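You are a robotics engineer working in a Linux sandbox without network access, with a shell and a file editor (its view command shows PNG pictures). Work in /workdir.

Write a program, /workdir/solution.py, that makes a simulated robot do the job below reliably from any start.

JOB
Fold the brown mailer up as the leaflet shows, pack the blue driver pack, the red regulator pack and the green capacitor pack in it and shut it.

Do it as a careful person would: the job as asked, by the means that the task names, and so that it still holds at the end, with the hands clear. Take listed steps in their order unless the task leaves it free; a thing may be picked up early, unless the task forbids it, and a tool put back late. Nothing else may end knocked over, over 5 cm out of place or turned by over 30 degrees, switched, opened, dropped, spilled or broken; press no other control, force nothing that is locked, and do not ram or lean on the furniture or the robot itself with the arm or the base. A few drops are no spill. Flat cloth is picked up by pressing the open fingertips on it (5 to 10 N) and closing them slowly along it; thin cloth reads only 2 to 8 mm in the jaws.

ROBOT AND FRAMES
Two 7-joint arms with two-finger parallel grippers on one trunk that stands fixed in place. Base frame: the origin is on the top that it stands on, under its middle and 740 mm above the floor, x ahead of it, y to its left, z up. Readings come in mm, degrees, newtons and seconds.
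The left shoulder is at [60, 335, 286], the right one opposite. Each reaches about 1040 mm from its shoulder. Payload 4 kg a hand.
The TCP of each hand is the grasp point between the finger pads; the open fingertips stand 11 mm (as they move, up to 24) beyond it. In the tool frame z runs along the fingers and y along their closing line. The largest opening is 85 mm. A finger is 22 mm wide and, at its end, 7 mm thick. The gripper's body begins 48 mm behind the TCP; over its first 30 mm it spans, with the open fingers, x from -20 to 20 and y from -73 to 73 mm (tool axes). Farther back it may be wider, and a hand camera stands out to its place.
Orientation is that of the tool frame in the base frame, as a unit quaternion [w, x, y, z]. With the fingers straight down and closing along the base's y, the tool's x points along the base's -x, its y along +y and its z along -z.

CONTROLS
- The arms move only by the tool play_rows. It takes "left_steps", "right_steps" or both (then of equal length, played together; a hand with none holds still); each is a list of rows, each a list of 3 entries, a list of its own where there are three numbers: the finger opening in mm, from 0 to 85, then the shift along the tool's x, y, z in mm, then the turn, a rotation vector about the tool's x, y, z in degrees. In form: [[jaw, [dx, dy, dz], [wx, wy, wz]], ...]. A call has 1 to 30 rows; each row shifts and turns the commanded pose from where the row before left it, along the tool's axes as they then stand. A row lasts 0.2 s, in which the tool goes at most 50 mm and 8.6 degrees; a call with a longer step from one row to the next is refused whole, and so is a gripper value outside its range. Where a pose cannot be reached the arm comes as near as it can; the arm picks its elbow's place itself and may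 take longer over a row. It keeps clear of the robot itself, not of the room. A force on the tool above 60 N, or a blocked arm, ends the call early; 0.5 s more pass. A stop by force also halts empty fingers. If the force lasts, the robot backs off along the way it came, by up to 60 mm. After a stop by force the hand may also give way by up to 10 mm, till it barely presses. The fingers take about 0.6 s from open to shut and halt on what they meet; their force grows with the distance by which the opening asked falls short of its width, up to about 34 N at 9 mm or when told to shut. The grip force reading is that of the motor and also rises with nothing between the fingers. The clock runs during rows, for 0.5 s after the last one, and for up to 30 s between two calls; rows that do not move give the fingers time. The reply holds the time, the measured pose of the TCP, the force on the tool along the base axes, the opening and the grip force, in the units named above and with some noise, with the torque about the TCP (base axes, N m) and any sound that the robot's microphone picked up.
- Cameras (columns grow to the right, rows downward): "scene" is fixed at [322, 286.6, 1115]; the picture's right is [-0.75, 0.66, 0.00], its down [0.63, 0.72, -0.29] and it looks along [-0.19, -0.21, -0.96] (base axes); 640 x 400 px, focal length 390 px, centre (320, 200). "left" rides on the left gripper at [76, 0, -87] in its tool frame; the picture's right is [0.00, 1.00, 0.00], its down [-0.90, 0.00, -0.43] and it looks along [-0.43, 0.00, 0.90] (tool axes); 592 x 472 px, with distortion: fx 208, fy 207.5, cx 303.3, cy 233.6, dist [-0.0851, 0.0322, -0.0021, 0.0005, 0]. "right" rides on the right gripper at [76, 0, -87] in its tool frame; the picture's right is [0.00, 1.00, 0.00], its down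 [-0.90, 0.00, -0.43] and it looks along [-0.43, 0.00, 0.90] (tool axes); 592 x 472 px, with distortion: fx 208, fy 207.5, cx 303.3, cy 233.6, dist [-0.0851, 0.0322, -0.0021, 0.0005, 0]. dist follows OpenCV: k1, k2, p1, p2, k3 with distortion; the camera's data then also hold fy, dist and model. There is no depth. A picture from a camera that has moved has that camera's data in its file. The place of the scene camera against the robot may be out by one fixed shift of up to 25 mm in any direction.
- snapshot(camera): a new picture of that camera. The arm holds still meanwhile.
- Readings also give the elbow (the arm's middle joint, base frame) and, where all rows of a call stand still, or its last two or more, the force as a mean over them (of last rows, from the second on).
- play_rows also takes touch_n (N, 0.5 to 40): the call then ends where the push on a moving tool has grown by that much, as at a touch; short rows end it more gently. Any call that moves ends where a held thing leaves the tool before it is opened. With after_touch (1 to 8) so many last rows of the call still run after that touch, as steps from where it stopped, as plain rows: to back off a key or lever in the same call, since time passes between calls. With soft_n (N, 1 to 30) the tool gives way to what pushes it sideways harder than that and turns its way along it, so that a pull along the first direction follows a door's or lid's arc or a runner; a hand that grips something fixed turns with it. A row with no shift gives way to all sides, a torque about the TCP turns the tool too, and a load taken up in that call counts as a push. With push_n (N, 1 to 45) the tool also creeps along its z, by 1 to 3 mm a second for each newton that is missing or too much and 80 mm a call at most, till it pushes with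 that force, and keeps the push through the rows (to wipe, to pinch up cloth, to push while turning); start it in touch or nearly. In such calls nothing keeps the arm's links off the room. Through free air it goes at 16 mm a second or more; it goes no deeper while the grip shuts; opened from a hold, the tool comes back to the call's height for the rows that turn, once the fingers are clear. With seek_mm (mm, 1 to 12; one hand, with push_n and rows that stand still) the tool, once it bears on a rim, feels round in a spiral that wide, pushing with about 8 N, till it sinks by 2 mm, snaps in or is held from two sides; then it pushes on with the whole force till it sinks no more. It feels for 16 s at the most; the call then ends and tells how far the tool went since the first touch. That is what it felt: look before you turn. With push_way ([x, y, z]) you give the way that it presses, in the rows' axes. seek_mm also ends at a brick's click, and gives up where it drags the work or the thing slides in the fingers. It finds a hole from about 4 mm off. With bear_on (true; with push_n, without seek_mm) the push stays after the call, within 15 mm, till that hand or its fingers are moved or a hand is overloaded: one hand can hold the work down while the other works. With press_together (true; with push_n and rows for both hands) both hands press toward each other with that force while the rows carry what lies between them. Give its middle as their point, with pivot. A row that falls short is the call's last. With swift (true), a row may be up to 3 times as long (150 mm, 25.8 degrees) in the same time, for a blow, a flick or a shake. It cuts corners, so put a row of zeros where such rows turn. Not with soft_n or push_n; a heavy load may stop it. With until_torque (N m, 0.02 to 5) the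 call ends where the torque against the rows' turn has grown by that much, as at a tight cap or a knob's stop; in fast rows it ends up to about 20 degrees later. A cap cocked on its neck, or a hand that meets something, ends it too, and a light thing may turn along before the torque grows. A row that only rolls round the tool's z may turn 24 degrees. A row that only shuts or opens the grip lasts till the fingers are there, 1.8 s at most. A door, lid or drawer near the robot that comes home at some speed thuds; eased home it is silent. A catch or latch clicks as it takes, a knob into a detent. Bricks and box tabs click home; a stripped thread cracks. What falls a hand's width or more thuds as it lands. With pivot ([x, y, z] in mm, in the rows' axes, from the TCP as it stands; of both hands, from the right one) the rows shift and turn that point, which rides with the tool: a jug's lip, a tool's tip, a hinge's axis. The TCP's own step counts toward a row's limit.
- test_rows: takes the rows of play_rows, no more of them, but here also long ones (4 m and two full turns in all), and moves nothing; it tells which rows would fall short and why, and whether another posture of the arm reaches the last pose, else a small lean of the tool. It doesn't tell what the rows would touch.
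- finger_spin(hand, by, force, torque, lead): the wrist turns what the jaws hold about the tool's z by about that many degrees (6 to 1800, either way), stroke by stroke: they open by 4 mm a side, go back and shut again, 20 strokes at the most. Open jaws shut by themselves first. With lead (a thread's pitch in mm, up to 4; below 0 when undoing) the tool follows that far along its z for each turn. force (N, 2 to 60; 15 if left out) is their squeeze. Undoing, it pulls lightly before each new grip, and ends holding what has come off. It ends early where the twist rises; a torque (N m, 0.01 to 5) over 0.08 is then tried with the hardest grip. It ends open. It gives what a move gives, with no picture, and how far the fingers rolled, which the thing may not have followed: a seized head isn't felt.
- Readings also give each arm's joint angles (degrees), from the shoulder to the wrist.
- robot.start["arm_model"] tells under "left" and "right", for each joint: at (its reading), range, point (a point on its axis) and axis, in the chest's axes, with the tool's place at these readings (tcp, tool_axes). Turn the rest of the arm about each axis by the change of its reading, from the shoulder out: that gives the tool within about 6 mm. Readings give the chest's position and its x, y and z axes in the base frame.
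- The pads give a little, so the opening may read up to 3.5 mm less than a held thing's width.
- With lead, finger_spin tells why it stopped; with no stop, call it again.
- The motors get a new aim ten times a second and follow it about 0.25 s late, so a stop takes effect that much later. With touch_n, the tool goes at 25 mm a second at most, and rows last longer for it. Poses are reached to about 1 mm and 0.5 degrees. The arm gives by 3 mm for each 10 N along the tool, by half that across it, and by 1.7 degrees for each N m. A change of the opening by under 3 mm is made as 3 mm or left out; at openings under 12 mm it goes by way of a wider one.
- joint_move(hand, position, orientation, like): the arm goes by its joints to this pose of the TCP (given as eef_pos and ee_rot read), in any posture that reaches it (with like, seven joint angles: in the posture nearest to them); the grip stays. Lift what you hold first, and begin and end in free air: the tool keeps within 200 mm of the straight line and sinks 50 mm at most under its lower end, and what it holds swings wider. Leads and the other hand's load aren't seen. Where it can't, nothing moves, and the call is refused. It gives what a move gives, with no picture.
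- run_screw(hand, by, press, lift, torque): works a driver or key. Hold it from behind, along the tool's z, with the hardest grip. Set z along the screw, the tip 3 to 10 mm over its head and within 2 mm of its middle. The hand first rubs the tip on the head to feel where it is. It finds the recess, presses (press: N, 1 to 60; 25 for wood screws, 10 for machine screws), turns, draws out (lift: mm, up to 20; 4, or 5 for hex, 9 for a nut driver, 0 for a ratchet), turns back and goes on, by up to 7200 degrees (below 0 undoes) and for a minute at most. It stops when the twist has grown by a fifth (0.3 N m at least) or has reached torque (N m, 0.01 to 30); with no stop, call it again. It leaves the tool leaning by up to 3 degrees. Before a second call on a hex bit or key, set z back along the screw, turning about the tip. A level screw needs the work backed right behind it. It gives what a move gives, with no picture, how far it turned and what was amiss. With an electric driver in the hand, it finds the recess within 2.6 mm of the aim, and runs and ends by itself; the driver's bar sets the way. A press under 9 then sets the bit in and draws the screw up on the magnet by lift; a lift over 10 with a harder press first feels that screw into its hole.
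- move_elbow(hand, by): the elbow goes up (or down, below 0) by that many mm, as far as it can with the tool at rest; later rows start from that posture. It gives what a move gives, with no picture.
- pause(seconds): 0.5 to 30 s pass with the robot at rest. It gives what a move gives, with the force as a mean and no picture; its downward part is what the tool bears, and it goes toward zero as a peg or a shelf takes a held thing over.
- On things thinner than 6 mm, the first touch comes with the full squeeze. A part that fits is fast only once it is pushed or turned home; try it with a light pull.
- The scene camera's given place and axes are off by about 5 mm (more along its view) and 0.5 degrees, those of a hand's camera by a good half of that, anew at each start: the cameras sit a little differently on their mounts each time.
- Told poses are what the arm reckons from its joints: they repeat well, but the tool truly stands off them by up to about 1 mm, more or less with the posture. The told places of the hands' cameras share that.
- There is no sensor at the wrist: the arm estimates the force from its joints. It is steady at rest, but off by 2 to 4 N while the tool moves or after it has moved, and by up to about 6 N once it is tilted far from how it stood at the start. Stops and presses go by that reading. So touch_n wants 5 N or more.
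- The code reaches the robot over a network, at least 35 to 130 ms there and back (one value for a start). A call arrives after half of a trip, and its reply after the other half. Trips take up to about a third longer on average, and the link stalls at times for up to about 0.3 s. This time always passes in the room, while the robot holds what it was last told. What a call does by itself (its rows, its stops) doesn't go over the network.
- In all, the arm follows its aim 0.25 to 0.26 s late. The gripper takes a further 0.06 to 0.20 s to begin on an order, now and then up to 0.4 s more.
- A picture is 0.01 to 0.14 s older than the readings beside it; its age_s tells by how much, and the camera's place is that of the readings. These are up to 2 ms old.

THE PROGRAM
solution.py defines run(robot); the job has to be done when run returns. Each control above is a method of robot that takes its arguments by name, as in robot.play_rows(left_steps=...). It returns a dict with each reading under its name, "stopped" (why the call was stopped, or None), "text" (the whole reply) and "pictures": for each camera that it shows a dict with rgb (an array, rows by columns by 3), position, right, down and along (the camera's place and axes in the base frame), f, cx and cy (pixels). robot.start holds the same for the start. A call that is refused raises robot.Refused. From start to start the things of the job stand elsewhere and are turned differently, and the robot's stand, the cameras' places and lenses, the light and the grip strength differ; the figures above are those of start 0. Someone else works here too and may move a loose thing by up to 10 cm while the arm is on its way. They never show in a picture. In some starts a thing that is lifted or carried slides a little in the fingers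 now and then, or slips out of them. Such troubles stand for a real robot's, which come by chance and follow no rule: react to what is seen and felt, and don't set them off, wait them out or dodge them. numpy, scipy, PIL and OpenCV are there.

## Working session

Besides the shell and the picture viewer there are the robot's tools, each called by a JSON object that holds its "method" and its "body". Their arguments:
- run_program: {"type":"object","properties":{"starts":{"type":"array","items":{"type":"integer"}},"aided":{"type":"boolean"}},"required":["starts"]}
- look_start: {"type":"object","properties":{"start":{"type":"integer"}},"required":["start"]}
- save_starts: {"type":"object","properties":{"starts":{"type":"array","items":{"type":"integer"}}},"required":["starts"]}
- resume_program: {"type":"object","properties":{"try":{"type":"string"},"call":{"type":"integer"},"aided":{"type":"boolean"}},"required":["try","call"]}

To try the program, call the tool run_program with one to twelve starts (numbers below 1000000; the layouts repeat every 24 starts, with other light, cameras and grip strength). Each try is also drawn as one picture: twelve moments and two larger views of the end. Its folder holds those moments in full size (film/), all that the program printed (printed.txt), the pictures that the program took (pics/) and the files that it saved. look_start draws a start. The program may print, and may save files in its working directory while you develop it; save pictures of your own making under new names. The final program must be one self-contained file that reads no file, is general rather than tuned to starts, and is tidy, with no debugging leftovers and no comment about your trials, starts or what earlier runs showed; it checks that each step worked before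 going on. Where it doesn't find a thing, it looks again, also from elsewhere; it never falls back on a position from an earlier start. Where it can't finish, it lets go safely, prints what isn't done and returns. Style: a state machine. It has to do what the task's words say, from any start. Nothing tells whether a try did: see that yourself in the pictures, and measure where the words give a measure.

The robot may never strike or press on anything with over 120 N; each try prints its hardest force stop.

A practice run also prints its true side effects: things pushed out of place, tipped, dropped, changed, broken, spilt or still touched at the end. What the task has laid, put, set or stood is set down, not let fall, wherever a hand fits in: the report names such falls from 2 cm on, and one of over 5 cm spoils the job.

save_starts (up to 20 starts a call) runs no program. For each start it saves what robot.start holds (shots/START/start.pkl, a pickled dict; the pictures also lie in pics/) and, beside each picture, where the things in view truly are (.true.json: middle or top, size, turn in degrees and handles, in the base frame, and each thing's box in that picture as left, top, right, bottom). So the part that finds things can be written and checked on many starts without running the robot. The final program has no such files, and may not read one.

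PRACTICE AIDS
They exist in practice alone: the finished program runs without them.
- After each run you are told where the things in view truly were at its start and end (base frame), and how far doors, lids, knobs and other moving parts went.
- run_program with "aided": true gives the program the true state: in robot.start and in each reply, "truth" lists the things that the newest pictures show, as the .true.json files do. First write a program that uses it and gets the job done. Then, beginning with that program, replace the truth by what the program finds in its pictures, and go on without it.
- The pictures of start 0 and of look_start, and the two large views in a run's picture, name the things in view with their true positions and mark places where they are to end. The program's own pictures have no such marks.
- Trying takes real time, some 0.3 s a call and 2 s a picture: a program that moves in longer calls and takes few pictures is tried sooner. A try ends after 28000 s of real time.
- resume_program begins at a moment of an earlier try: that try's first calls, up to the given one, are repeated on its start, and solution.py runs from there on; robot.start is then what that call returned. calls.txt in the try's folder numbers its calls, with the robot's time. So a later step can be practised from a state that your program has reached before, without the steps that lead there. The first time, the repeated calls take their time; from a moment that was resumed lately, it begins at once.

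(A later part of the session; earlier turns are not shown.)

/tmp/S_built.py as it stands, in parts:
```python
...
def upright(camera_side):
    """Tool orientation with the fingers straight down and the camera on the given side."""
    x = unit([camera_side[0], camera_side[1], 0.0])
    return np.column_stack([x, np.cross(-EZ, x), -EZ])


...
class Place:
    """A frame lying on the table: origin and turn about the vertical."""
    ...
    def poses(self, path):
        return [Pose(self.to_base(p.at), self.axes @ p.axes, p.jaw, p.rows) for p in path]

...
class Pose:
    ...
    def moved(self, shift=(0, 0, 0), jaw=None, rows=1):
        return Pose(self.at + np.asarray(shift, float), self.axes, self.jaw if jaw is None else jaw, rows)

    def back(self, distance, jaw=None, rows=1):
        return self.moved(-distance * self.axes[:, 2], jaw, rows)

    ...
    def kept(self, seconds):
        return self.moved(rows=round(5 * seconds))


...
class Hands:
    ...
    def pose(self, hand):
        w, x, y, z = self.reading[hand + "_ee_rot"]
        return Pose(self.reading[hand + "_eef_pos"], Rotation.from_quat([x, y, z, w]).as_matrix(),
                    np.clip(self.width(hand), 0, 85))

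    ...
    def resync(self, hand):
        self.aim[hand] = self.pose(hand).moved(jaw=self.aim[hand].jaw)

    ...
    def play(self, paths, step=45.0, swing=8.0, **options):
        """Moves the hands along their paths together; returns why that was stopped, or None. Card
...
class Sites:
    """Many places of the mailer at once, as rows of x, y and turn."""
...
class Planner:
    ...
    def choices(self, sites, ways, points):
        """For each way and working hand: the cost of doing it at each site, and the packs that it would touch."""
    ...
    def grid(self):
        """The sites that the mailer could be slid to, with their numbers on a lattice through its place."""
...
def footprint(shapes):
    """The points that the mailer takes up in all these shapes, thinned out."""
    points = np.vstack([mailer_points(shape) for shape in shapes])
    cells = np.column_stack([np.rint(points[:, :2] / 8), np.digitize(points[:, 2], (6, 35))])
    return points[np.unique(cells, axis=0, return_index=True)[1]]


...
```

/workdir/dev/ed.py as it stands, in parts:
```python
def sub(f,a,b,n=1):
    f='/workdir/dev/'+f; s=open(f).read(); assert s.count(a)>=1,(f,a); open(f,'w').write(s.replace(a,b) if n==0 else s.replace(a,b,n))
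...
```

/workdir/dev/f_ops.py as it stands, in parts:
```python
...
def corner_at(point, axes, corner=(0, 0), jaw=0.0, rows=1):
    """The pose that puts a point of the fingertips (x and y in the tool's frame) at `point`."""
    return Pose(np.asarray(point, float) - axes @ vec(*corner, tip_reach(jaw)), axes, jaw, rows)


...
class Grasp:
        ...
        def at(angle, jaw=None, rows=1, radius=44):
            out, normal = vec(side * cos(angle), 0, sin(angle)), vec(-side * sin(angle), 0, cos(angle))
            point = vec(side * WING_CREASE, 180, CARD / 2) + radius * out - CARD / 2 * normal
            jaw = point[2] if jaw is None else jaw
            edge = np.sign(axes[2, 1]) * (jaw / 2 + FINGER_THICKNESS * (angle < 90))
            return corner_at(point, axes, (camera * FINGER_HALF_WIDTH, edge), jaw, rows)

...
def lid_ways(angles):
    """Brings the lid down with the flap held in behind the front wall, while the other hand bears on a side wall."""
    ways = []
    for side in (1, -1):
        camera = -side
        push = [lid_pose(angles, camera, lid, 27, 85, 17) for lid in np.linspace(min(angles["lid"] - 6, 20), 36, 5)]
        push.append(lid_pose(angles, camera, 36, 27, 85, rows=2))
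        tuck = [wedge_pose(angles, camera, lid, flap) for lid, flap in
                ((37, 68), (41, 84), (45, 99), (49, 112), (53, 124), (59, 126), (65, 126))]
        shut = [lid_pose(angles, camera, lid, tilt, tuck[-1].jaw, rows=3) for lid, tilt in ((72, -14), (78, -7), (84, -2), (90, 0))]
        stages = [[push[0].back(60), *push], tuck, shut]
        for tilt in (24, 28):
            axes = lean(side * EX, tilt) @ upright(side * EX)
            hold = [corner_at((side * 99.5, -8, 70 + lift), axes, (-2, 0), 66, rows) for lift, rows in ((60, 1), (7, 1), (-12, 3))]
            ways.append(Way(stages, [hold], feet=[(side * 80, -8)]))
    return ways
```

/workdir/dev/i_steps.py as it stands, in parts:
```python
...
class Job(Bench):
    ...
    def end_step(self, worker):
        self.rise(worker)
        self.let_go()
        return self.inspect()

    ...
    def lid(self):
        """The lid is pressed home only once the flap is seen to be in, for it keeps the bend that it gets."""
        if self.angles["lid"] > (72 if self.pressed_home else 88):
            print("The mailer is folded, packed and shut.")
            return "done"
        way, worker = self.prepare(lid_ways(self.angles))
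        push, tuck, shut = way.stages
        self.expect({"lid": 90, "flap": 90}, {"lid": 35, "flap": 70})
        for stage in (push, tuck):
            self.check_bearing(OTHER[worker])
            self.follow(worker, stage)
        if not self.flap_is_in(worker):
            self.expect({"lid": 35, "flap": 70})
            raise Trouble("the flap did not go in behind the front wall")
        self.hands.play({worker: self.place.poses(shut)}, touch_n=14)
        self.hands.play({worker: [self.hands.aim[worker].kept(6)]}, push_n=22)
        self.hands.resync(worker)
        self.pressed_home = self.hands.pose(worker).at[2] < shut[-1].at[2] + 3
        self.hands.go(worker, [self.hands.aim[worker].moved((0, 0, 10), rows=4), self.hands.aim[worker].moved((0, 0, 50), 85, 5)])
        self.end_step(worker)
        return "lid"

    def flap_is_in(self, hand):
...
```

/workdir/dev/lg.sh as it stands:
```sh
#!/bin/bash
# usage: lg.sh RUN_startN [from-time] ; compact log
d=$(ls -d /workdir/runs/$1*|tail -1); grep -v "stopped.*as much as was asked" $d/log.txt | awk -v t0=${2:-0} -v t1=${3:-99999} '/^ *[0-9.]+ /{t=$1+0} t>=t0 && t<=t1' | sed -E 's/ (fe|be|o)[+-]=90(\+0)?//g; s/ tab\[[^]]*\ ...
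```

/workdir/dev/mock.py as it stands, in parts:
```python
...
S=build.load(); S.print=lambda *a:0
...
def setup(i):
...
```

```bash
cd /workdir; cat dev/g_plan.py; cat dev/mock.py | head -120
```

```text
# ---------------------------------------------------------------- choosing where and how to do a step

REGRIP_COST, PACK_COST = 300.0, 600.0
LEAST_SLACK, EASY_SLACK = 6.0, 18.0
SITE_STEP, SITE_TURN = 20.0, 7.5
UPPER_BALLS = 11


class Room:
    """What is known of the table: where it bears, how high things stand on it, and how far ahead the hands may go."""

    CELL, CORNER, SHAPE = 5.0, vec(-300, -1100), (220, 440)
    LEVEL, CLUTTER_HEIGHT, BEHIND = 15, 300, -200.0

    def __init__(self, top, heights, far):
        self.support = self.CELL * (ndimage.distance_transform_edt(top) - ndimage.distance_transform_edt(~top))
        free = heights <= np.arange(0, 1.5 * self.CLUTTER_HEIGHT, self.LEVEL)[:, None, None]
        self.clear = np.int16(ndimage.distance_transform_edt(free, (self.LEVEL, self.CELL, self.CELL)))
        self.far, self.ends = float(far), (self.cells()[top, 1].min(), self.cells()[top, 1].max())

    @classmethod
    def mapped(cls, views, figures):
        """The table as the views show it. Whatever is not table, floor, robot or one of the figures is clutter,
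        which reaches up to where some view sees the table past it."""
        cells = cls.cells()
        table, floor = (mean_seen(seen_as(kind, views, cells), 0) for kind in ("table", "floor"))
        bare = ndimage.binary_opening(table > 0.3, iterations=4)
        top = cv2.fillConvexPoly(np.zeros(cls.SHAPE, np.uint8), cv2.convexHull(np.argwhere(bare)[:, ::-1]), 1) > 0
        spared = post_gap(cells) < 40
        for figure in figures:
            spared |= cKDTree(figure.points[:, :2]).query(cells[..., :2])[0] < (65 if figure.body is MAILER else 25)
        clutter = ndimage.binary_opening(~spared & ~(np.where(top, table, floor) > 0.3), np.ones((13, 13)))
        heights, rim = np.zeros(cls.SHAPE), clutter & ndimage.binary_dilation(bare, iterations=30)
        for z in range(0, cls.CLUTTER_HEIGHT, cls.LEVEL):
            solid = clutter.copy()
            solid[rim] = z == 0 or ~(seen_as("table", views, cells[rim] + z * EZ) > 0.8).any(0)
            heights[ndimage.binary_closing(solid, iterations=2) & clutter] = z + cls.LEVEL
        edge = cells[top, 0].max()
        walled = clutter[np.abs(cells[..., 0] - edge - 100) < cls.CELL].mean() > 0.7
        return cls(top, heights, edge if walled else edge + 330)

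    @classmethod
    def cells(cls):
        return np.dstack([cls.CORNER + cls.CELL * np.stack(np.indices(cls.SHAPE), -1), np.zeros(cls.SHAPE)])

    @classmethod
    def index(cls, points):
        i, j = (np.clip((points[..., k] - float(cls.CORNER[k])) / cls.CELL + 0.5, 0, cls.SHAPE[k] - 1).astype(np.int32)
                for k in (0, 1))
        return i * cls.SHAPE[1] + j

    def inside(self, points):
        """How far inside the table's edge these points are."""
        return self.support.take(self.index(points))

    def clutter_gap(self, points, radii=0.0):
        level = np.clip(points[..., 2] / self.LEVEL - 0.5, 0, len(self.clear) - 1).astype(np.int32)
        ends = np.minimum(self.far - points[..., 0], points[..., 0] - self.BEHIND)
        return np.minimum(self.clear.take(self.index(points) + level * self.support.size), ends) - radii


def spots(centre, reach, step):
    """Points on the table's level, so far apart and within `reach` of the centre."""
    stride = round(step / Room.CELL)
    cells = Room.cells()[::stride, ::stride].reshape(-1, 3)
    return cells[(np.linalg.norm(cells - centre, axis=1) < reach) & (np.abs(cells[:, 0] - 250) < 400)]


def post_gap(points, radii=0.0, own=None):
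    """Distance to the robot's mast and to the columns of its arms; the points' own arm counts up to its shoulder."""
    x, y, z = np.moveaxis(points, -1, 0)
    apart = np.hypot(x, y) - 25 - np.float32(25) * (z - radii < 120)
    for hand in HANDS:
        column = np.hypot(x - 60, y - 330 * SIDE[hand]) - 52
        apart = np.minimum(apart, np.maximum(column, z - 345) if hand == own else column)
    return apart - radii


def pack_gap(name, place, points, radii=0.0):
    outside = np.maximum(np.abs(place.from_base(points) - PACKS[name][2] / 2 * EZ) - PACKS[name] / 2, 0)
    return np.sqrt(dot(outside, outside)) - radii


class Sites:
    """Many places of the mailer at once, as rows of x, y and turn."""

    def __init__(self, rows):
        self.rows = np.atleast_2d(np.asarray(rows, float))
        self.origins = np.float32(self.rows * (1, 1, 0))
        c, s = cos(self.rows[:, 2]), sin(self.rows[:, 2])
        self.axes = np.float32([[c, -s, 0 * c], [s, c, 0 * c], [0 * c, 0 * c, 0 * c + 1]]).transpose(2, 0, 1)

    @classmethod
    def at(cls, place):
        return cls([place.x, place.y, place.yaw])

    def points(self, points):
        return np.float32(points) @ self.axes.transpose(0, 2, 1) + self.origins[:, None]


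class Reach:
    """One hand's path at each of some sites: its slack, the joint angles, and the room that the arm takes.
    `leeway` gives up that much of the usual margin."""

    def __init__(self, arm, room, path, sites, leeway=0.0):
        at, axes = sampled(path)
        at, axes = sites.points(at), sites.axes[:, None] @ np.float32(axes)
        self.slack, self.joints, elbow, wrist = arm.follow(at, axes)
        self.slack, self.lowest = self.slack + leeway, int(at[0, :, 2].argmin())
        for pose in arm.refused:
            self.slack[(np.linalg.norm(at[:, self.lowest] - pose.at, axis=1) < 45)
                       & ((axes[:, self.lowest] * pose.axes).sum((1, 2)) > 1 + 2 * cos(12))] = -1
        rows = np.flatnonzero(self.slack >= LEAST_SLACK)
        balls = arm.balls(at[rows], axes[rows], elbow[rows], wrist[rows])
        free = np.minimum(room.clutter_gap(balls, ARM_BALLS).min((1, 2)),
                          post_gap(balls[:, :, 4:], ARM_BALLS[4:], arm.hand).min((1, 2)))
        self.slack[rows] = np.minimum(self.slack[rows], free / 2 + leeway)
        self.balls = np.zeros((len(at), *balls.shape[1:]), np.float32)
        self.balls[rows] = balls

    def gap_to(self, other, rows):
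        """Between either arm and all of the other, which is at its lowest; the ways themselves keep
        the two grippers apart."""
        mine, theirs = self.balls[rows], other.balls[rows, other.lowest][:, None]
        upper, lower = slice(UPPER_BALLS), slice(UPPER_BALLS, None)
        return np.minimum(gap(mine[..., upper, :], ARM_BALLS[upper], theirs, ARM_BALLS),
                          gap(mine[..., lower, :], ARM_BALLS[lower], theirs[..., upper, :], ARM_BALLS[upper])).min(1)


class Take:
    """A grasp of a loose pack by one hand, with a map of the distance to the room that the hand needs for it."""

    def __init__(self, grasp, hand, reach):
        self.grasp, self.hand = grasp, hand
        self.cost = 3 * grasp.awkwardness + 25 * max(EASY_SLACK - reach.slack[0], 0)
        self.balls = reach.balls[0, reach.lowest]

    def room_left(self, points):
        """Least distance from the hand, on its way straight down, to each set of the mailer's points."""
        balls = np.column_stack([self.balls, np.sqrt(55 ** 2 - ARM_BALLS ** 2)])
        swept = np.vstack([balls + vec(0, 0, rise, 0) for rise in np.arange(0, points[..., 2].max() + 15, 15)])
        apart, _ = cKDTree(swept).query(np.concatenate([points, 0 * points[..., :1]], -1), distance_upper_bound=80)
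        return apart.min(-1) - 55


class Plan:
    """The way, the hand that does the work, the drags (grip, places) before it, and the packs in the way."""

    def __init__(self, way, worker, drags, blocking):
        self.way, self.worker, self.drags, self.blocking = way, worker, drags, blocking


class Planner:
    def __init__(self, arms, room, place, angles, packs):
        self.arms, self.room, self.place, self.angles = arms, room, place, angles
        self.here = Sites.at(place)
        cells = Room.cells()
        self.posts = post_gap(cells)
        self.packs = {name: pack_gap(name, at, cells) for name, at in packs.items()}
        self.points = footprint([angles])
        margins, apart = self.margins(self.here, self.points)
        self.allowed = np.minimum(margins - 3, 0)
        self.nearest = {name: min(18, apart[name][0] - 3) for name in apart}

    def overhang(self, sites):
        """By how much a corner of the mailer's bottom juts further over the table's edge than is comfortable."""
        corners = sites.points([(x, y, 0) for x in (-HALF_LENGTH, HALF_LENGTH) for y in (-HALF_WIDTH, HALF_WIDTH)])
        return np.maximum(-20 - self.room.inside(corners).min(1), 0)

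    def margins(self, sites, points):
        """How well the mailer lies on the table and clears what stands there, and its distance to each pack."""
        placed = sites.points(points)
        cells = Room.index(placed)
        return (np.column_stack([30 - self.overhang(sites), self.room.inside(sites.points([(0, 0, 0), BACK_CREASE])) - 30,
                                 np.minimum(self.room.clear.take(cells), self.room.far - placed[..., 0]).min(1) - 15,
                                 self.posts.take(cells[:, points[:, 2] > 6]).min(1, initial=99) - 10]),
                {name: apart.take(cells[:, points[:, 2] < 35]).min(1) for name, apart in self.packs.items()})

    def choices(self, sites, ways, points):
        """For each way and working hand: the cost of doing it at each site, and the packs that it would touch."""
        margins, apart = self.margins(sites, points)
        stands = np.flatnonzero((margins >= self.allowed).all(1))
        if len(stands) == 0:
            return
        count, sites, reaches = len(margins), Sites(sites.rows[stands]), {}

        def reach(hand, path):
            key = (hand, id(path[0]), len(path))
            if key not in reaches:
                reaches[key] = Reach(self.arms[hand], self.room, from_above(path), sites)
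            return reaches[key]

        for way, worker in [(way, worker) for way in ways for worker in ([way.take.hand] if way.take else HANDS)]:
            work = reach(worker, way.work)
            borne = self.room.inside(sites.points([(x, y, 0) for x, y in [(0, 0), *way.feet]])).min(1) > 20
            slack = np.where(borne, work.slack, -1)
            rows = np.flatnonzero(slack >= LEAST_SLACK)
            if way.take and len(rows):
                rows = rows[way.take.room_left(sites.points(points[points[:, 2] > 8])[rows]) > 13]
            for hold in way.holds:
                if len(rows):
                    held = reach(OTHER[worker], hold)
                    rows = rows[held.slack[rows] >= LEAST_SLACK]
                    slack[rows] = np.minimum.reduce([slack[rows], held.slack[rows], work.gap_to(held, rows) / 2])
                    rows = rows[slack[rows] >= LEAST_SLACK]
            if len(rows):
                balls, radii = work.balls[rows, :, 8:], ARM_BALLS[8:]
                cells, over = Room.index(balls), np.maximum(balls[..., 2] - 22, 0)
                hits = {name: apart[name] < self.nearest[name] for name in self.packs}
                for name, field in self.packs.items():
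                    hits[name][stands[rows]] |= (np.hypot(field.take(cells), over) - radii).min((1, 2)) < 8
                cost = np.full(count, np.inf)
                strain = np.maximum(EASY_SLACK - slack[rows], 0) + self.overhang(sites)[rows]
                cost[stands[rows]] = (way.take.cost if way.take else 0) + 25 * strain
                yield way, worker, cost + PACK_COST * sum(hits.values()), hits

    def grid(self):
        """The sites that the mailer could be slid to, with their numbers on a lattice through its place."""
        x, y = (start + SITE_STEP * np.arange(np.floor((min(low, start) - start) / SITE_STEP),
                                              np.ceil((max(high, start) - start) / SITE_STEP) + 1)
                for start, low, high in ((self.place.x, 130, 450), (self.place.y, -300, 300)))
        rows = np.stack(np.meshgrid(x, y, self.place.yaw + np.arange(0, 360, SITE_TURN), indexing="ij"), -1)
        near = self.room.inside(rows) > min(25, self.room.inside(self.place.origin) - 1)
        margins, apart = self.margins(Sites(rows[near]), self.points)
        near[near] = stands = (margins >= self.allowed).all(1)
        numbers = np.full(near.shape, -1)
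        numbers[near] = np.arange(near.sum())
        return Sites(rows[near]), numbers, {name: apart[name][stands] < self.nearest[name] for name in apart}

    def gripping(self, grip, sites):
        """The slack of a grip at each site, and the angles of the joints from the elbow on."""
        reaches = [Reach(self.arms[hand], self.room, [way_up(path[0])[-1], path[-1]], sites) for hand, path in grip.items()]
        slack = np.min([reach.slack for reach in reaches], 0)
        if len(reaches) == 2:
            rows = np.flatnonzero(slack >= LEAST_SLACK)
            slack[rows] = np.minimum(slack[rows], reaches[0].gap_to(reaches[1], rows) / 2)
        return slack, np.hstack([reach.joints[:, -1, 3:] for reach in reaches])

    def grips(self, packed):
        """The ways to hold the mailer for sliding it."""
        if self.angles["lid"] > 15:
            return []
        if self.angles["front"] < 60:
            cages = [dict(zip(HANDS, cage)) for cage in CAGES]
            return [cage for cage in cages if self.gripping(cage, self.here)[0][0] >= LEAST_SLACK][:10]
        return [{hand: path} for path in (SHALLOW_PINCHES if packed else DEEP_PINCHES).values() for hand in HANDS]

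    def routes(self, sites, numbers, touched, grips):
        """Least cost of getting to each site with each grip (the last layer: with none), and the way back."""
        count, start = len(sites.rows), int(np.abs(sites.rows - self.here.rows).sum(1).argmin())
        pairs = np.vstack([np.column_stack([a.ravel(), b.ravel()]) for a, b in
                           ((numbers[:-1], numbers[1:]), (numbers[:, :-1], numbers[:, 1:]), (numbers, np.roll(numbers, 1, 2)))])
        pairs = pairs[(pairs >= 0).all(1)]
        pairs = np.vstack([pairs, pairs[:, ::-1]])
        hits, overhang = sum(touched.values()) + np.zeros(count), self.overhang(sites)
        weights = SITE_STEP + 2 * overhang[pairs[:, 1]] + PACK_COST * np.maximum(hits[pairs[:, 1]] - hits[pairs[:, 0]], 0)
        free, edges, usable = len(grips) * count, [], []
        for layer, grip in enumerate(grips):
            slack, joints = self.gripping(grip, sites)
            able = slack >= LEAST_SLACK
            kept = able[pairs].all(1) & (np.abs(joints[pairs[:, 0]] - joints[pairs[:, 1]]).max(1) < 40)
            strain = np.maximum(EASY_SLACK - slack[pairs[kept, 1]], 0)
            nodes = np.flatnonzero(able)
            edges += [np.column_stack([pairs[kept] + layer * count, weights[kept] + strain]),
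                      np.column_stack([nodes + free, nodes + layer * count, REGRIP_COST + 10 * overhang[nodes]]),
                      np.column_stack([nodes + layer * count, nodes + free, np.ones(len(nodes))])]
            usable.append(able)
        edges = np.vstack(edges)
        graph = sparse.csr_matrix((edges[:, 2], edges[:, :2].T.astype(int)), shape=(free + count,) * 2)
        cost, before = dijkstra(graph, indices=start + free, return_predecessors=True)
        return cost.reshape(-1, count), before, usable

    def plan(self, ways, shapes, grips):
        """The cheapest way to do a step, here or wherever the mailer can be slid to."""
        points = footprint([{**self.angles, **shape} for shape in shapes])

        def layer_of(way, worker):
            grip = {OTHER[worker]: way.holds[0]} if way.holds else None
            return next((i for i, g in enumerate(grips) if same_grip(g, grip)), len(grips))

        best = (np.inf, None)
        for way, worker, cost, hits in self.choices(self.here, ways, points):
            if cost[0] < best[0]:
                best = (cost[0], Plan(way, worker, [], [n for n in hits if hits[n][0]]))
        if best[0] < 200 or not grips:
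            return best[1]
        sites, numbers, touched = self.grid()
        reached, before, usable = self.routes(sites, numbers, touched, grips)
        order = np.argsort(reached[-1])
        order = order[np.isfinite(reached[-1][order])]
        best = (np.inf,)
        for batch in np.array_split(order, len(order) // 800 + 1):
            if len(batch) == 0 or reached[-1][batch[0]] > best[0]:
                break
            for way, worker, cost, hits in self.choices(Sites(sites.rows[batch]), ways, points):
                layer = layer_of(way, worker)
                total = cost + reached[layer][batch] + REGRIP_COST * bool(way.holds and layer == len(grips))
                i = int(total.argmin())
                if total[i] < best[0]:
                    best = (total[i], way, worker, layer * len(sites.rows) + batch[i], [n for n in hits if hits[n][i]])
        if best[0] == np.inf:
            return None
        _, way, worker, node, blocking = best
        trail = []
        while node >= 0:
            trail.insert(0, divmod(node, len(sites.rows)))
            node = before[node]
        blocking = [name for name, hit in touched.items() if any(hit[site] for _, site in trail)] + blocking
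        clear = ~np.any([self.overhang(sites) > 0, *touched.values()], 0)
        drags = []
        for layer, run in groupby(trail, key=lambda step: step[0]):
            rows = sites.rows[[site for _, site in run]]
            if len(rows) > 1:
                drags.append((grips[layer], straightened(rows, sites.rows[usable[layer] & clear])))
        return Plan(way, worker, drags, blocking)


def footprint(shapes):
    """The points that the mailer takes up in all these shapes, thinned out."""
    points = np.vstack([mailer_points(shape) for shape in shapes])
    cells = np.column_stack([np.rint(points[:, :2] / 8), np.digitize(points[:, 2], (6, 35))])
    return points[np.unique(cells, axis=0, return_index=True)[1]]


def same_grip(a, b):
    return bool(a and b) and a.keys() == b.keys() and all(a[hand] is b[hand] for hand in a)


def lattice(rows, start):
    steps = np.rint((rows - start) / vec(SITE_STEP, SITE_STEP, SITE_TURN)).astype(int)
    return {(i, j, k % round(360 / SITE_TURN)) for i, j, k in steps}


def straightened(rows, allowed):
    """A lattice route cut short wherever a straight slide stays on allowed sites, as closely spaced places."""
    rows = np.column_stack([rows[:, :2], np.unwrap(rows[:, 2], period=360)])
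    allowed, places, i = lattice(allowed, rows[0]), [], 0
    while i < len(rows) - 1:
        j = next(j for j in range(len(rows) - 1, i, -1)
                 if j == i + 1 or lattice(np.linspace(rows[i], rows[j], 3 * (j - i)), rows[0]) <= allowed)
        length = np.linalg.norm(rows[j, :2] - rows[i, :2]) / 16 + abs(rows[j, 2] - rows[i, 2]) / 6
        places += [Place(*row) for row in np.linspace(rows[i], rows[j], int(length) + 2)[1:]]
        i = j
    return places
# kinematic stand-in for the robot: tests planning and code paths offline (dev only)
import sys,os,json,glob,pickle,time; sys.path.insert(0,'/workdir/dev')
os.environ['OMP_NUM_THREADS']=os.environ['OPENBLAS_NUM_THREADS']='1'
import numpy as np, build, rooms
from scipy.spatial.transform import Rotation as Ro
S=build.load(); S.print=lambda *a:0
EXTRA={3:{'red':(230,180,20)},16:{'red':(250,330,40)},22:{'green':(150,-470,30)}}
class Mock:
    class Refused(Exception): pass
    def __init__(s,i):
        s.start=pickle.load(open(f'/workdir/shots/{i}/start.pkl','rb')); s.r=dict(s.start); s.arms={h:S.Arm(h,s.start) for h in S.HANDS}; s.job=None; s.calls=0; s.notes=[]
    def set(s,h,at,R,jaw,q=None):
        x,y,z,w=Ro.from_matrix(R).as_quat(); s.r[h+'_eef_pos']=at; s.r[h+'_ee_rot']=[w,x,y,z]
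        sl,j,e,_=s.arms[h].follow(at[None,None],R[None,None]); s.r[h+'_joint angles']=j[0,0]; s.r[h+'_elbow']=e[0,0]
        if jaw is not None:
            w=max(jaw,3)
            if s.job.grasp and jaw==0: w=s.job.grasp.width-1
            s.r[h+'_grip_width']=w
        return sl[0]
    def get(s,h):
        w,x,y,z=s.r[h+'_ee_rot']; return np.array(s.r[h+'_eef_pos'],float),Ro.from_quat([x,y,z,w]).as_matrix()
    def rep(s,dt): s.r['t']+=dt; s.calls+=1; return {**s.r,'stopped':None,'text':''}
    def play_rows(s,left_steps=None,right_steps=None,**k):
        for h,rows in(('left',left_steps),('right',right_steps)):
            if rows:
                at,R=s.get(h); n=len(rows); assert n<=30
                for jaw,d,w in rows:
                    assert np.linalg.norm(d)<=50 and np.linalg.norm(w)<=(24 if np.linalg.norm(d)<1e-6 and np.hypot(w[0],w[1])<1e-6 else 8.6) and 0<=jaw<=85,(jaw,d,w)
                    at=at+R@d; R=R@Ro.from_rotvec(w,degrees=True).as_matrix()
                if s.set(h,at,R,jaw)<0: s.notes.append('SLACK')
        return s.rep(0.2*n+0.5)
    def joint_move(s,hand,position,orientation,like):
        w,x,y,z=orientation; dt=np.abs(np.array(like)-s.r[hand+'_joint angles']).max()/20+1
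        s.set(hand,np.array(position),Ro.from_quat([x,y,z,w]).as_matrix(),None); s.r[hand+'_joint angles']=np.array(like); return s.rep(dt)
    def snapshot(s,camera): return {'pictures':{camera:None},'text':''}
    def test_rows(s,**k): return {'text':''}
    def pause(s,seconds): return s.rep(seconds)
class MockJob(S.Job):
    grasp=None
    def view(s,h): s.hands.look(h)
    def confirm(s,*a,**k): pass
    def check_between(s,*a): pass
    def check_bearing(s,*a): pass
    def flap_is_in(s,*a): return True
    def see_pack(s,*a,**k): return True
    def see_packed(s,n,v): del s.loose[n]; s.packed.add(n); return True
    def inspect(s):
        if len(s.look_at(s.place.origin,40))<2: s.out+='(1view)'
        R=s.rng; s.angles.update({k:v if v==90 else v+R.normal()*(4 if k=='back' else 2) for k,v in s.outcomes[0].items()}); s.outcomes=[{}]
        s.place=S.Place(s.place.x+2*R.normal(),s.place.y+2*R.normal(),s.place.yaw+R.normal())
        s.latched={d for d in(1,-1) if s.angles['inner',d]==90}
    def pick(s,h,g): s.grasp=g; super().pick(h,g)
    def set_down(s,h,p,*a): super().set_down(h,p,*a); s.grasp=None
    def set_aside(s,name,*a):
        super().set_aside(name,*a); p=s.loose[name]; s.out+='[%s>%.0f,%.0f]'%(name[0],p.x,p.y)
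    def carry_path(s,*a):
        r=super().carry_path(*a); s.out+='J' if r is None else 'H' if max(p.at[2] for p in r)>200 else ''; return r
    def plan(s,ways,shapes=({},)):
        p=super().plan(ways,shapes)
        if p and not p.blocking:
            q=p.drags[-1][1][-1] if p.drags else s.place
            s.out+=' %s:%s%d'%(s.state[:2],p.worker[0],ways.index(p.way))+('*%d(%.0f,%.0f,%.0f)'%(len(p.drags),q.x,q.y,S.wrap(q.yaw)) if p.drags else '')
        return p
def setup(i):
    R=np.random.default_rng(i); i%=24
    T={}
    for f in glob.glob(f'/workdir/shots/{i}/pics/*.true.json'):
        for t in json.load(open(f))['things']: T[t['name']]=t
    P=lambda t:S.Place(t['centre'][0]+R.normal(),t['centre'][1]+R.normal(),t['yaw']+0.4*R.normal())
    m=Mock(i); j=MockJob(m); m.job=j; j.room=rooms.room(S,i)
    if os.path.exists(f'/workdir/tmp/room{i}.pkl'): j.room.__dict__.update(pickle.load(open(f'/workdir/tmp/room{i}.pkl','rb')))
    j.place=P(T['brown mailer']); j.out=''; j.rng=R
    j.loose={n.split()[0]:P(t) for n,t in T.items() if n.endswith('pack') and 'goal' not in n}; j.loose.update({k:S.Place(*v) for k,v in EXTRA.get(i,{}).items()})
    return m,j
def sim(i,until=os.environ.get("UNTIL","done")):
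    m,j=setup(i); j.state='make_room'; t=time.process_time()
    try:
        j.look_everywhere(0)
        for n in range(40):
            if j.state in('done',until): break
            j.state=getattr(j,j.state)()
            if len(j.out)>330: break
    except S.Trouble as e: j.out+=' TROUBLE(%s) %s'%(j.state,e)
    print('%2d t=%.0f calls=%d cpu=%.0f mem=%d'%(i,m.r['t'],m.calls,time.process_time()-t,__import__('resource').getrusage(0).ru_maxrss/1024),j.out,*set(m.notes),flush=True)
if __name__=='__main__':
    from multiprocessing import Pool
    L=[int(a) for a in sys.argv[1:]] or range(24)
    p=Pool(2); p.map(sim,L,1); p.terminate(); os._exit(0)
```

```bash
cd /workdir; for d in runs/05[56]_* runs/063* runs/071*; do if grep -q "tuck True" $d/log.txt 2>/dev/null; then echo -n "${d##*/} "; grep -h "== wings" $d/log.txt | tail -1| grep -o " \([BLT]\|w[+-]\)=-\?[0-9]*" | tr -d '\n'; echo -n "  hold "; grep -h -m1 "tuck True" $d/log.txt | grep -o "[LR]\[-\?1[01][0-9] [-0-9]* [0-9]*\] F\[[^]]*\]" ; fi; done
```

```text
055_start147  B=90 L=-20 T=66 w-=89 w+=90  hold L[109 -10 82] F[4 6 27]
055_start150  B=90 L=-20 T=65 w-=89 w+=87  hold L[104 -18 83] F[-1 -0 28]
055_start151  B=90 L=-17 T=67 w-=92 w+=90  hold L[107 -11 83] F[3 2 32]
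055_start166  B=90 L=-18 T=66 w-=91 w+=90  hold L[111 -11 80] F[1 0 33]
056_start168  B=90 L=-18 T=66 w-=90 w+=90  hold R[109 -6 83] F[-1 -2 30]
056_start170  B=90 L=-18 T=66 w-=89 w+=90  hold L[109 -7 82] F[6 -2 16]
056_start172  B=90 L=-17 T=66 w-=90 w+=89  hold R[107 -11 84] F[2 2 18]
056_start173  B=90 L=-16 T=66 w-=90 w+=89  hold L[108 -9 82] F[3 -4 23]
056_start176  B=90 L=-21 T=66 w-=90 w+=89  hold L[107 -9 82] F[2 2 32]
056_start177  B=90 L=-18 T=66 w-=89 w+=91  hold R[-108 -8 84] F[-0 2 26]
056_start190  B=90 L=-18 T=66 w-=90 w+=90  hold R[107 -7 84] F[2 -2 32]
063_start178  B=90 L=-18 T=66 w-=91 w+=88  hold L[103 -22 83] F[2 1 31]
063_start179  B=91 L=-18 T=66 w-=90 w+=89  hold L[108 -7 82] F[-2 -1 30]
063_start180  B=90 L=-20 T=66 w-=88 w+=89  hold L[109 -9 82] F[2 4 23]
063_start181  B=91 L=-20 T=66 w-=90 w+=90  hold L[109 -9 81] F[1 3 25]
063_start182  B=90 L=-20 T=66 w-=90 w+=89  hold R[-108 -8 83] F[-2 2 30]
063_start183  B=90 L=-19 T=66 w-=88 w+=89  hold L[109 -10 82] F[2 2 20]
063_start185  B=90 L=-20 T=66 w-=89 w+=88  hold L[110 -7 83] F[5 3 28]
071_start229  B=90 L=-21 T=66 w-=90 w+=90  hold L[107 -9 82] F[-1 2 24]
071_start232  B=90 L=-20 T=66 w-=89 w+=90  hold R[-106 -9 83] F[-2 3 33]
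071_start234  B=90 L=-22 T=66 w-=90 w+=90  hold R[-106 -7 84] F[-1 3 24]
071_start237  B=90 L=-21 T=66 w-=90 w+=90  hold L[109 -7 82] F[-0 -2 29]
071_start240  B=90 L=-19 T=66 w-=90 w+=91  hold L[-108 -7 81] F[-4 -4 29]
071_start241  B=90 L=-20 T=66 w-=90 w+=92  hold L[107 -7 84] F[2 -2 17]
071_start242  B=90 L=-19 T=66 w-=90 w+=90  hold L[106 -9 83] F[1 1 16]
071_start244  B=90 L=-21 T=66 w-=90 w+=86  hold R[107 -18 83] F[2 1 16]
```

```bash
cd /workdir; python3 - <<'E'
import sys; sys.path.insert(0,'dev')
from ed import *
sub('dev/f_ops.py','''        stages = [[push[0].back(60), *push], tuck, shut]
''','''        home = [corner_at((0, -30, z), upright(camera * EX), rows=5) for z in (105, 68)]
        stages = [[push[0].back(60), *push], tuck, shut, home]
''')
sub('dev/f_ops.py','''            hold = [corner_at((side * 99.5, -8, 70 + lift), axes, (-2, 0), 66, rows) for lift, rows in ((60, 1), (7, 1), (-12, 3))]
''','''            hold = [corner_at((side * x, -8, z), axes, (-2, 0), 66, rows)
                    for x, z, rows in ((114, 130, 1), (99.5, 77, 1), (99.5, 58, 3))]
''')
sub('dev/i_steps.py','''        push, tuck, shut = way.stages
''','''        push, tuck, shut, home = way.stages
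''')
sub('dev/i_steps.py','''        self.hands.play({worker: self.place.poses(shut)}, touch_n=14)
        self.hands.play({worker: [self.hands.aim[worker].kept(6)]}, push_n=22)
        self.hands.resync(worker)
        self.pressed_home = self.hands.pose(worker).at[2] < shut[-1].at[2] + 3
        self.hands.go(worker, [self.hands.aim[worker].moved((0, 0, 10), rows=4), self.hands.aim[worker].moved((0, 0, 50), 85, 5)])
        self.end_step(worker)
        return "lid"
''','''        self.press_lid(worker, shut)
        self.pressed_home = self.press_lid(worker, home)
        self.end_step(worker)
        return "lid"

    def press_lid(self, hand, path):
        """Follows the path till the lid resists, bears on it and lifts off; says whether the lid went all the way."""
        self.hands.play({hand: self.place.poses(path)}, touch_n=14)
        self.hands.play({hand: [self.hands.aim[hand].kept(6)]}, push_n=22)
        self.hands.resync(hand)
        lowest = self.hands.aim[hand]
        self.hands.go(hand, [lowest.moved((0, 0, 10), rows=4), lowest.moved((0, 0, 50), 85, 5)])
        return lowest.at[2] < path[-1].at[2] + 3
''')
E
cat dev/ed.py; git -C /workdir status 2>/dev/null | head -2; W=200 dev/lg.sh 071_start232 0 260; W=200 dev/lg.sh 071_start232 640 800; (time dev/py dev/mock.py 0 4 8 21 1 2 16 22) 2>&1 | cut -c1-420
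```

```text
def sub(f,a,b,n=1):
    f='/workdir/dev/'+f; s=open(f).read(); assert s.count(a)>=1,(f,a); open(f,'w').write(s.replace(a,b) if n==0 else s.replace(a,b,n))
def cut(f,a,b,new):
    f='/workdir/dev/'+f; s=open(f).read(); i=s.index(a); j=s.index(b,i) if b else len(s); open(f,'w').write(s[:i]+new+s[j:])
  0.0 == survey  |265,9,2 y84 t0| 
   survey (-1.6 +0.1 -0.3) red(-2.2 +0.5 -0.0) green(-0.7 -0.2 +0.1) blue(-0.9 +0.5 +1.0) far 690.0
 46.4 == make_room  |265,9,2 y84 t0| 
   pick 71 red left awk 71 w 46.0 (+1.8 +0.5 +24.0) > (+1.7 +1.8 +24.8) w51.1
!! Trouble with clearing the work place: the fingers do not have the red pack
 71.2 == recover L[183 213 36] F[-1 -1 13] g51 |265,9,2 y84 t0| 
   inspect 2 views 0s (-2.0 +0.2 -0.3) sup0.99/475 
100.7 == make_room  |265,9,2 y84 t0| 
   pick 123 green right awk 55 w 36.0 (+0.0 +0.0 -0.1) > (-0.7 +0.3 +0.2) w35.1
   far elbow 145 play_rows right [ -21. -645.  553.] sw -87
144.7 == make_room  |265,9,2 y84 t0| 
   plan 0s: ('way 0 by left', [], [])
   inspect 2 views 2s (-1.2 +0.3 +0.4) sup0.97/542 F=90+0 fe-=-25+1 fe+=-25+0
214.7 == front_wall  |268,10,2 y83 t0| F=90 fe-=-25 fe+=-25
   plan 2s: ('way 1 by left', [(['right'], '(266.8, 30.3, -14.1)')], [])
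   inspect 2 views 1s (-1.9 +0.4 -0.1) sup0.95/442 B=70+1 L=-19-0
660.5 == recover  |301,-72,2 y83 t0| 
   far elbow 685 play_rows left [-121.  458.  644.] sw -32
   inspect 2 views 0s (+0.3 +0.5 -0.3) sup0.98/336 t+=87+3
698.3 == packs  |301,-72,2 y83 t0| F=89 B=89 L=-19 T=1 t-=87 i-=92 t+=87 i+=92
   plan 1s: ('way 0 by left', [], [])
   pick 727 red left awk 33 w 46.0 (+0.3 -0.2 -0.8) > (-1.1 +0.8 +0.1) w46.0
   inspect 2 views 0s (-1.0 +0.5 -0.1) sup0.97/345 t+=87+3 red(-228.1 +327.8 -26.9)
   packed red True [-31.   9.  14.] y90 t 0
752.2 == packs  |303,-76,2 y82 t0| F=89 B=89 L=-19 T=1 t-=87 i-=92 t+=87 i+=92
   plan 0s: ('way 2 by right', [], [])
   pick 767 green right awk 33 w 36.0 (-1.8 +0.8 -0.3) > (-1.7 -0.7 +0.4) w35.1
   confirm 778 (-1.0 +0.5 -0.1) > (-2.4 -0.8 -0.1) 
   inspect 2 views 0s (-0.9 +0.5 -0.3) sup0.97/356 t+=87+3 green(-89.7 -434.7 +37.4)
   packed green True [27.  6. 14.] y-90 t 0
797.0 == packs  |303,-76,2 y82 t0| F=89 B=89 L=-19 T=1 t-=87 i-=92 t+=87 i+=92
   plan 0s: ('way 2 by right', [], [])
   pick 811 blue right awk 33 w 40.0 (-0.4 +1.3 +0.4) > (-0.0 +1.3 +0.2) w39.4
   inspect 2 views 0s (-0.9 +0.3 -0.2) sup0.97/359 t+=87+3 blue(-94.0 -239.7 +79.2)
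   packed blue True [ -2. -10.  36.] y179 t 0
 0 t=933 calls=283 cpu=9 mem=216 J[g>0,540] fr:l11 ba:l1*1(200,97,-34) ea:l0*1(219,120,40) ea:r0*1(220,-62,159) si:r1*1(258,38,107) si:l1*1(239,98,70) pa:l1 pa:l0J pa:l0 fl:l3*1(222,100,59) wi:l3 wi:r9*1(226,-102,126) li:l2*1(168,-44,140)
 4 t=954 calls=288 cpu=18 mem=382  fr:l3*1(356,267,-159)J[r>0,-600] ba:r6*1(381,303,172) ea:r0*1(360,282,90) ea:l0*1(356,102,81) si:l0*1(355,62,95) si:r0*1(317,262,96) pa:r0J pa:l2 pa:l10 fl:l3 wi:r9*1(335,260,118) wi:r7*1(334,260,-114) li:l1*1(417,259,-151)
 8 t=894 calls=274 cpu=11 mem=275 J[b>90,540] fr:r6 ba:l1*1(236,59,-32) ea:l0*1(257,79,19) ea:r0*1(317,219,94) si:r1*1(315,94,94) si:l0*1(298,93,81) pa:l1 pa:l0 pa:l2 fl:l4*1(275,93,64) wi:l3 wi:r3*1(273,-45,116) li:r0*1(298,-63,94)
21 t=847 calls=261 cpu=16 mem=382  fr:r2 ba:l1*1(331,-113,3) ea:r0*1(333,-113,-43) ea:l1*1(374,-112,-86) si:r0*1(355,-154,-65) si:l0*1(357,187,-110) pa:r0 pa:r2 pa:r5 fl:l15*1(356,85,-102) wi:l0 wi:r3 li:l0*1(373,87,-171)
 1 t=1027 calls=309 cpu=20 mem=379 [b>180,480]J[r>0,-570] fr:r6*1(313,-148,3) ba:l1*1(315,-288,3) ea:l0*1(355,-289,87) ea:r0*1(351,-149,101) si:r0*1(315,-91,116) si:l0*1(319,-310,94) pa:r1J pa:r3 pa:l0*1(318,-218,93) fl:r15*1(318,-97,108) wi:r9*1(340,-97,115) wi:l9*1(319,-295,68) li:r1*1(379,-298,143)
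 2 t=912 calls=296 cpu=19 mem=389 J[b>30,480][g>210,480] fr:r9*1(311,-87,-142) ba:r2*1(251,-65,-142) ea:r0*1(233,-125,143) ea:l0*1(334,-281,89) si:l1*1(336,-301,97) si:r0*1(297,-120,120) pa:r1J pa:l0J pa:l0J fl:r15*1(277,-101,114) wi:r9*1(299,-99,128) wi:r7*1(301,-98,-104) li:r0*1(362,-79,-172)
16 t=851 calls=260 cpu=12 mem=379 [g>210,-480] fr:l0 ba:r5*1(264,-28,-148) ea:l0*1(264,8,-139) ea:l1*1(283,88,64) si:l0 si:r1*1(303,9,100) pa:l0 pa:r2 pa:r4 fl:r16*1(269,-72,117) wi:r3 wi:l4*1(270,72,65) li:l2*1(308,73,87)
22 t=946 calls=295 cpu=9 mem=389 [b>240,-570][g>90,-540] fr:r2 ba:r5*1(199,-112,-148) ea:r1*1(215,-95,144) ea:l0*1(217,65,24) si:l1*1(217,83,45) si:r1*1(241,-78,106) pa:l0 pa:r2 pa:r0 fl:r16*1(223,-101,117) wi:r3 wi:l3*1(227,124,59) li:r1*1(184,3,30)

real	1m3.616s
user	1m51.930s
sys	0m3.884sTraceback (most recent call last):
  File "<stdin>", line 3, in <module>
  File "/workdir/dev/ed.py", line 2, in sub
    f='/workdir/dev/'+f; s=open(f).read(); assert s.count(a)>=1,(f,a); open(f,'w').write(s.replace(a,b) if n==0 else s.replace(a,b,n))
                           ~~~~^^^
FileNotFoundError: [Errno 2] No such file or directory: '/workdir/dev/dev/f_ops.py'
```

```bash
cd /workdir; python3 - <<'E'
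import sys; sys.path.insert(0,'dev')
from ed import *
sub('f_ops.py','''        stages = [[push[0].back(60), *push], tuck, shut]
''','''        home = [corner_at((0, -30, z), upright(camera * EX), rows=5) for z in (105, 68)]
        stages = [[push[0].back(60), *push], tuck, shut, home]
''')
sub('f_ops.py','''            hold = [corner_at((side * 99.5, -8, 70 + lift), axes, (-2, 0), 66, rows) for lift, rows in ((60, 1), (7, 1), (-12, 3))]
''','''            hold = [corner_at((side * x, -8, z), axes, (-2, 0), 66, rows)
                    for x, z, rows in ((114, 130, 1), (99.5, 77, 1), (99.5, 58, 3))]
''')
sub('i_steps.py','''        push, tuck, shut = way.stages
''','''        push, tuck, shut, home = way.stages
''')
sub('i_steps.py','''        self.hands.play({worker: self.place.poses(shut)}, touch_n=14)
        self.hands.play({worker: [self.hands.aim[worker].kept(6)]}, push_n=22)
        self.hands.resync(worker)
        self.pressed_home = self.hands.pose(worker).at[2] < shut[-1].at[2] + 3
        self.hands.go(worker, [self.hands.aim[worker].moved((0, 0, 10), rows=4), self.hands.aim[worker].moved((0, 0, 50), 85, 5)])
        self.end_step(worker)
        return "lid"
''','''        self.press_lid(worker, shut)
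        self.pressed_home = self.press_lid(worker, home)
        self.end_step(worker)
        return "lid"

    def press_lid(self, hand, path):
        """Follows the path till the lid resists, bears on it and lifts off; says whether the lid went all the way."""
        self.hands.play({hand: self.place.poses(path)}, touch_n=14)
        self.hands.play({hand: [self.hands.aim[hand].kept(6)]}, push_n=22)
        self.hands.resync(hand)
        lowest = self.hands.aim[hand]
        self.hands.go(hand, [lowest.moved((0, 0, 10), rows=4), lowest.moved((0, 0, 50), 85, 5)])
        return lowest.at[2] < path[-1].at[2] + 3
''')
E
cat > tmp/lidfeas.py <<'E'
import sys; sys.path.insert(0,'/workdir/dev')
from mock import *
def feas(i):
    m,j=setup(i); A=dict(j.angles); A.update(front=89,back=90,lid=-20,flap=66)
    for s in(1,-1):
        for k in('front ear','back ear','outer','top','inner','wing'): A[k,s]=90
    pl=S.Planner(j.arms,j.room,S.Place(250,0,90),A,{}); sites,_,_=pl.grid(); pts=S.footprint([A]); out=[]
    for var in (0,1):
        ways=S.lid_ways(A)
        if not var:
            for w in ways:
                w.stages=w.stages[:3]; w.work=[p for s in w.stages for p in s]; h=w.holds[0]; h[0]=h[1].moved((0,0,53))
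        c=np.full(len(sites.rows),np.inf)
        for b in np.array_split(np.arange(len(c)),len(c)//800+1):
            for way,worker,cost,hits in pl.choices(S.Sites(sites.rows[b]),ways,pts): c[b]=np.minimum(c[b],cost)
        out.append((int(np.isfinite(c).sum()),int((c<200).sum())))
    print(i,len(c),out,flush=True)
from multiprocessing import Pool
p=Pool(2); p.map(feas,[0,1,2,3,4,8,16,21,22,11],1); p.terminate(); os._exit(0)
E
time dev/py tmp/lidfeas.py
```

```text
0 6620 [(14, 0), (14, 0)]
1 15865 [(940, 546), (888, 498)]
2 14600 [(936, 567), (888, 523)]
3 14844 [(879, 236), (774, 150)]
4 13339 [(1631, 1086), (1559, 1018)]
8 10462 [(79, 4), (69, 4)]
16 10462 [(80, 4), (70, 4)]
22 6620 [(14, 0), (14, 0)]
21 17902 [(1655, 650), (1549, 539)]
11 16451 [(1410, 553), (1308, 446)]
real	0m19.485s
user	0m35.705s
sys	0m0.822s
```

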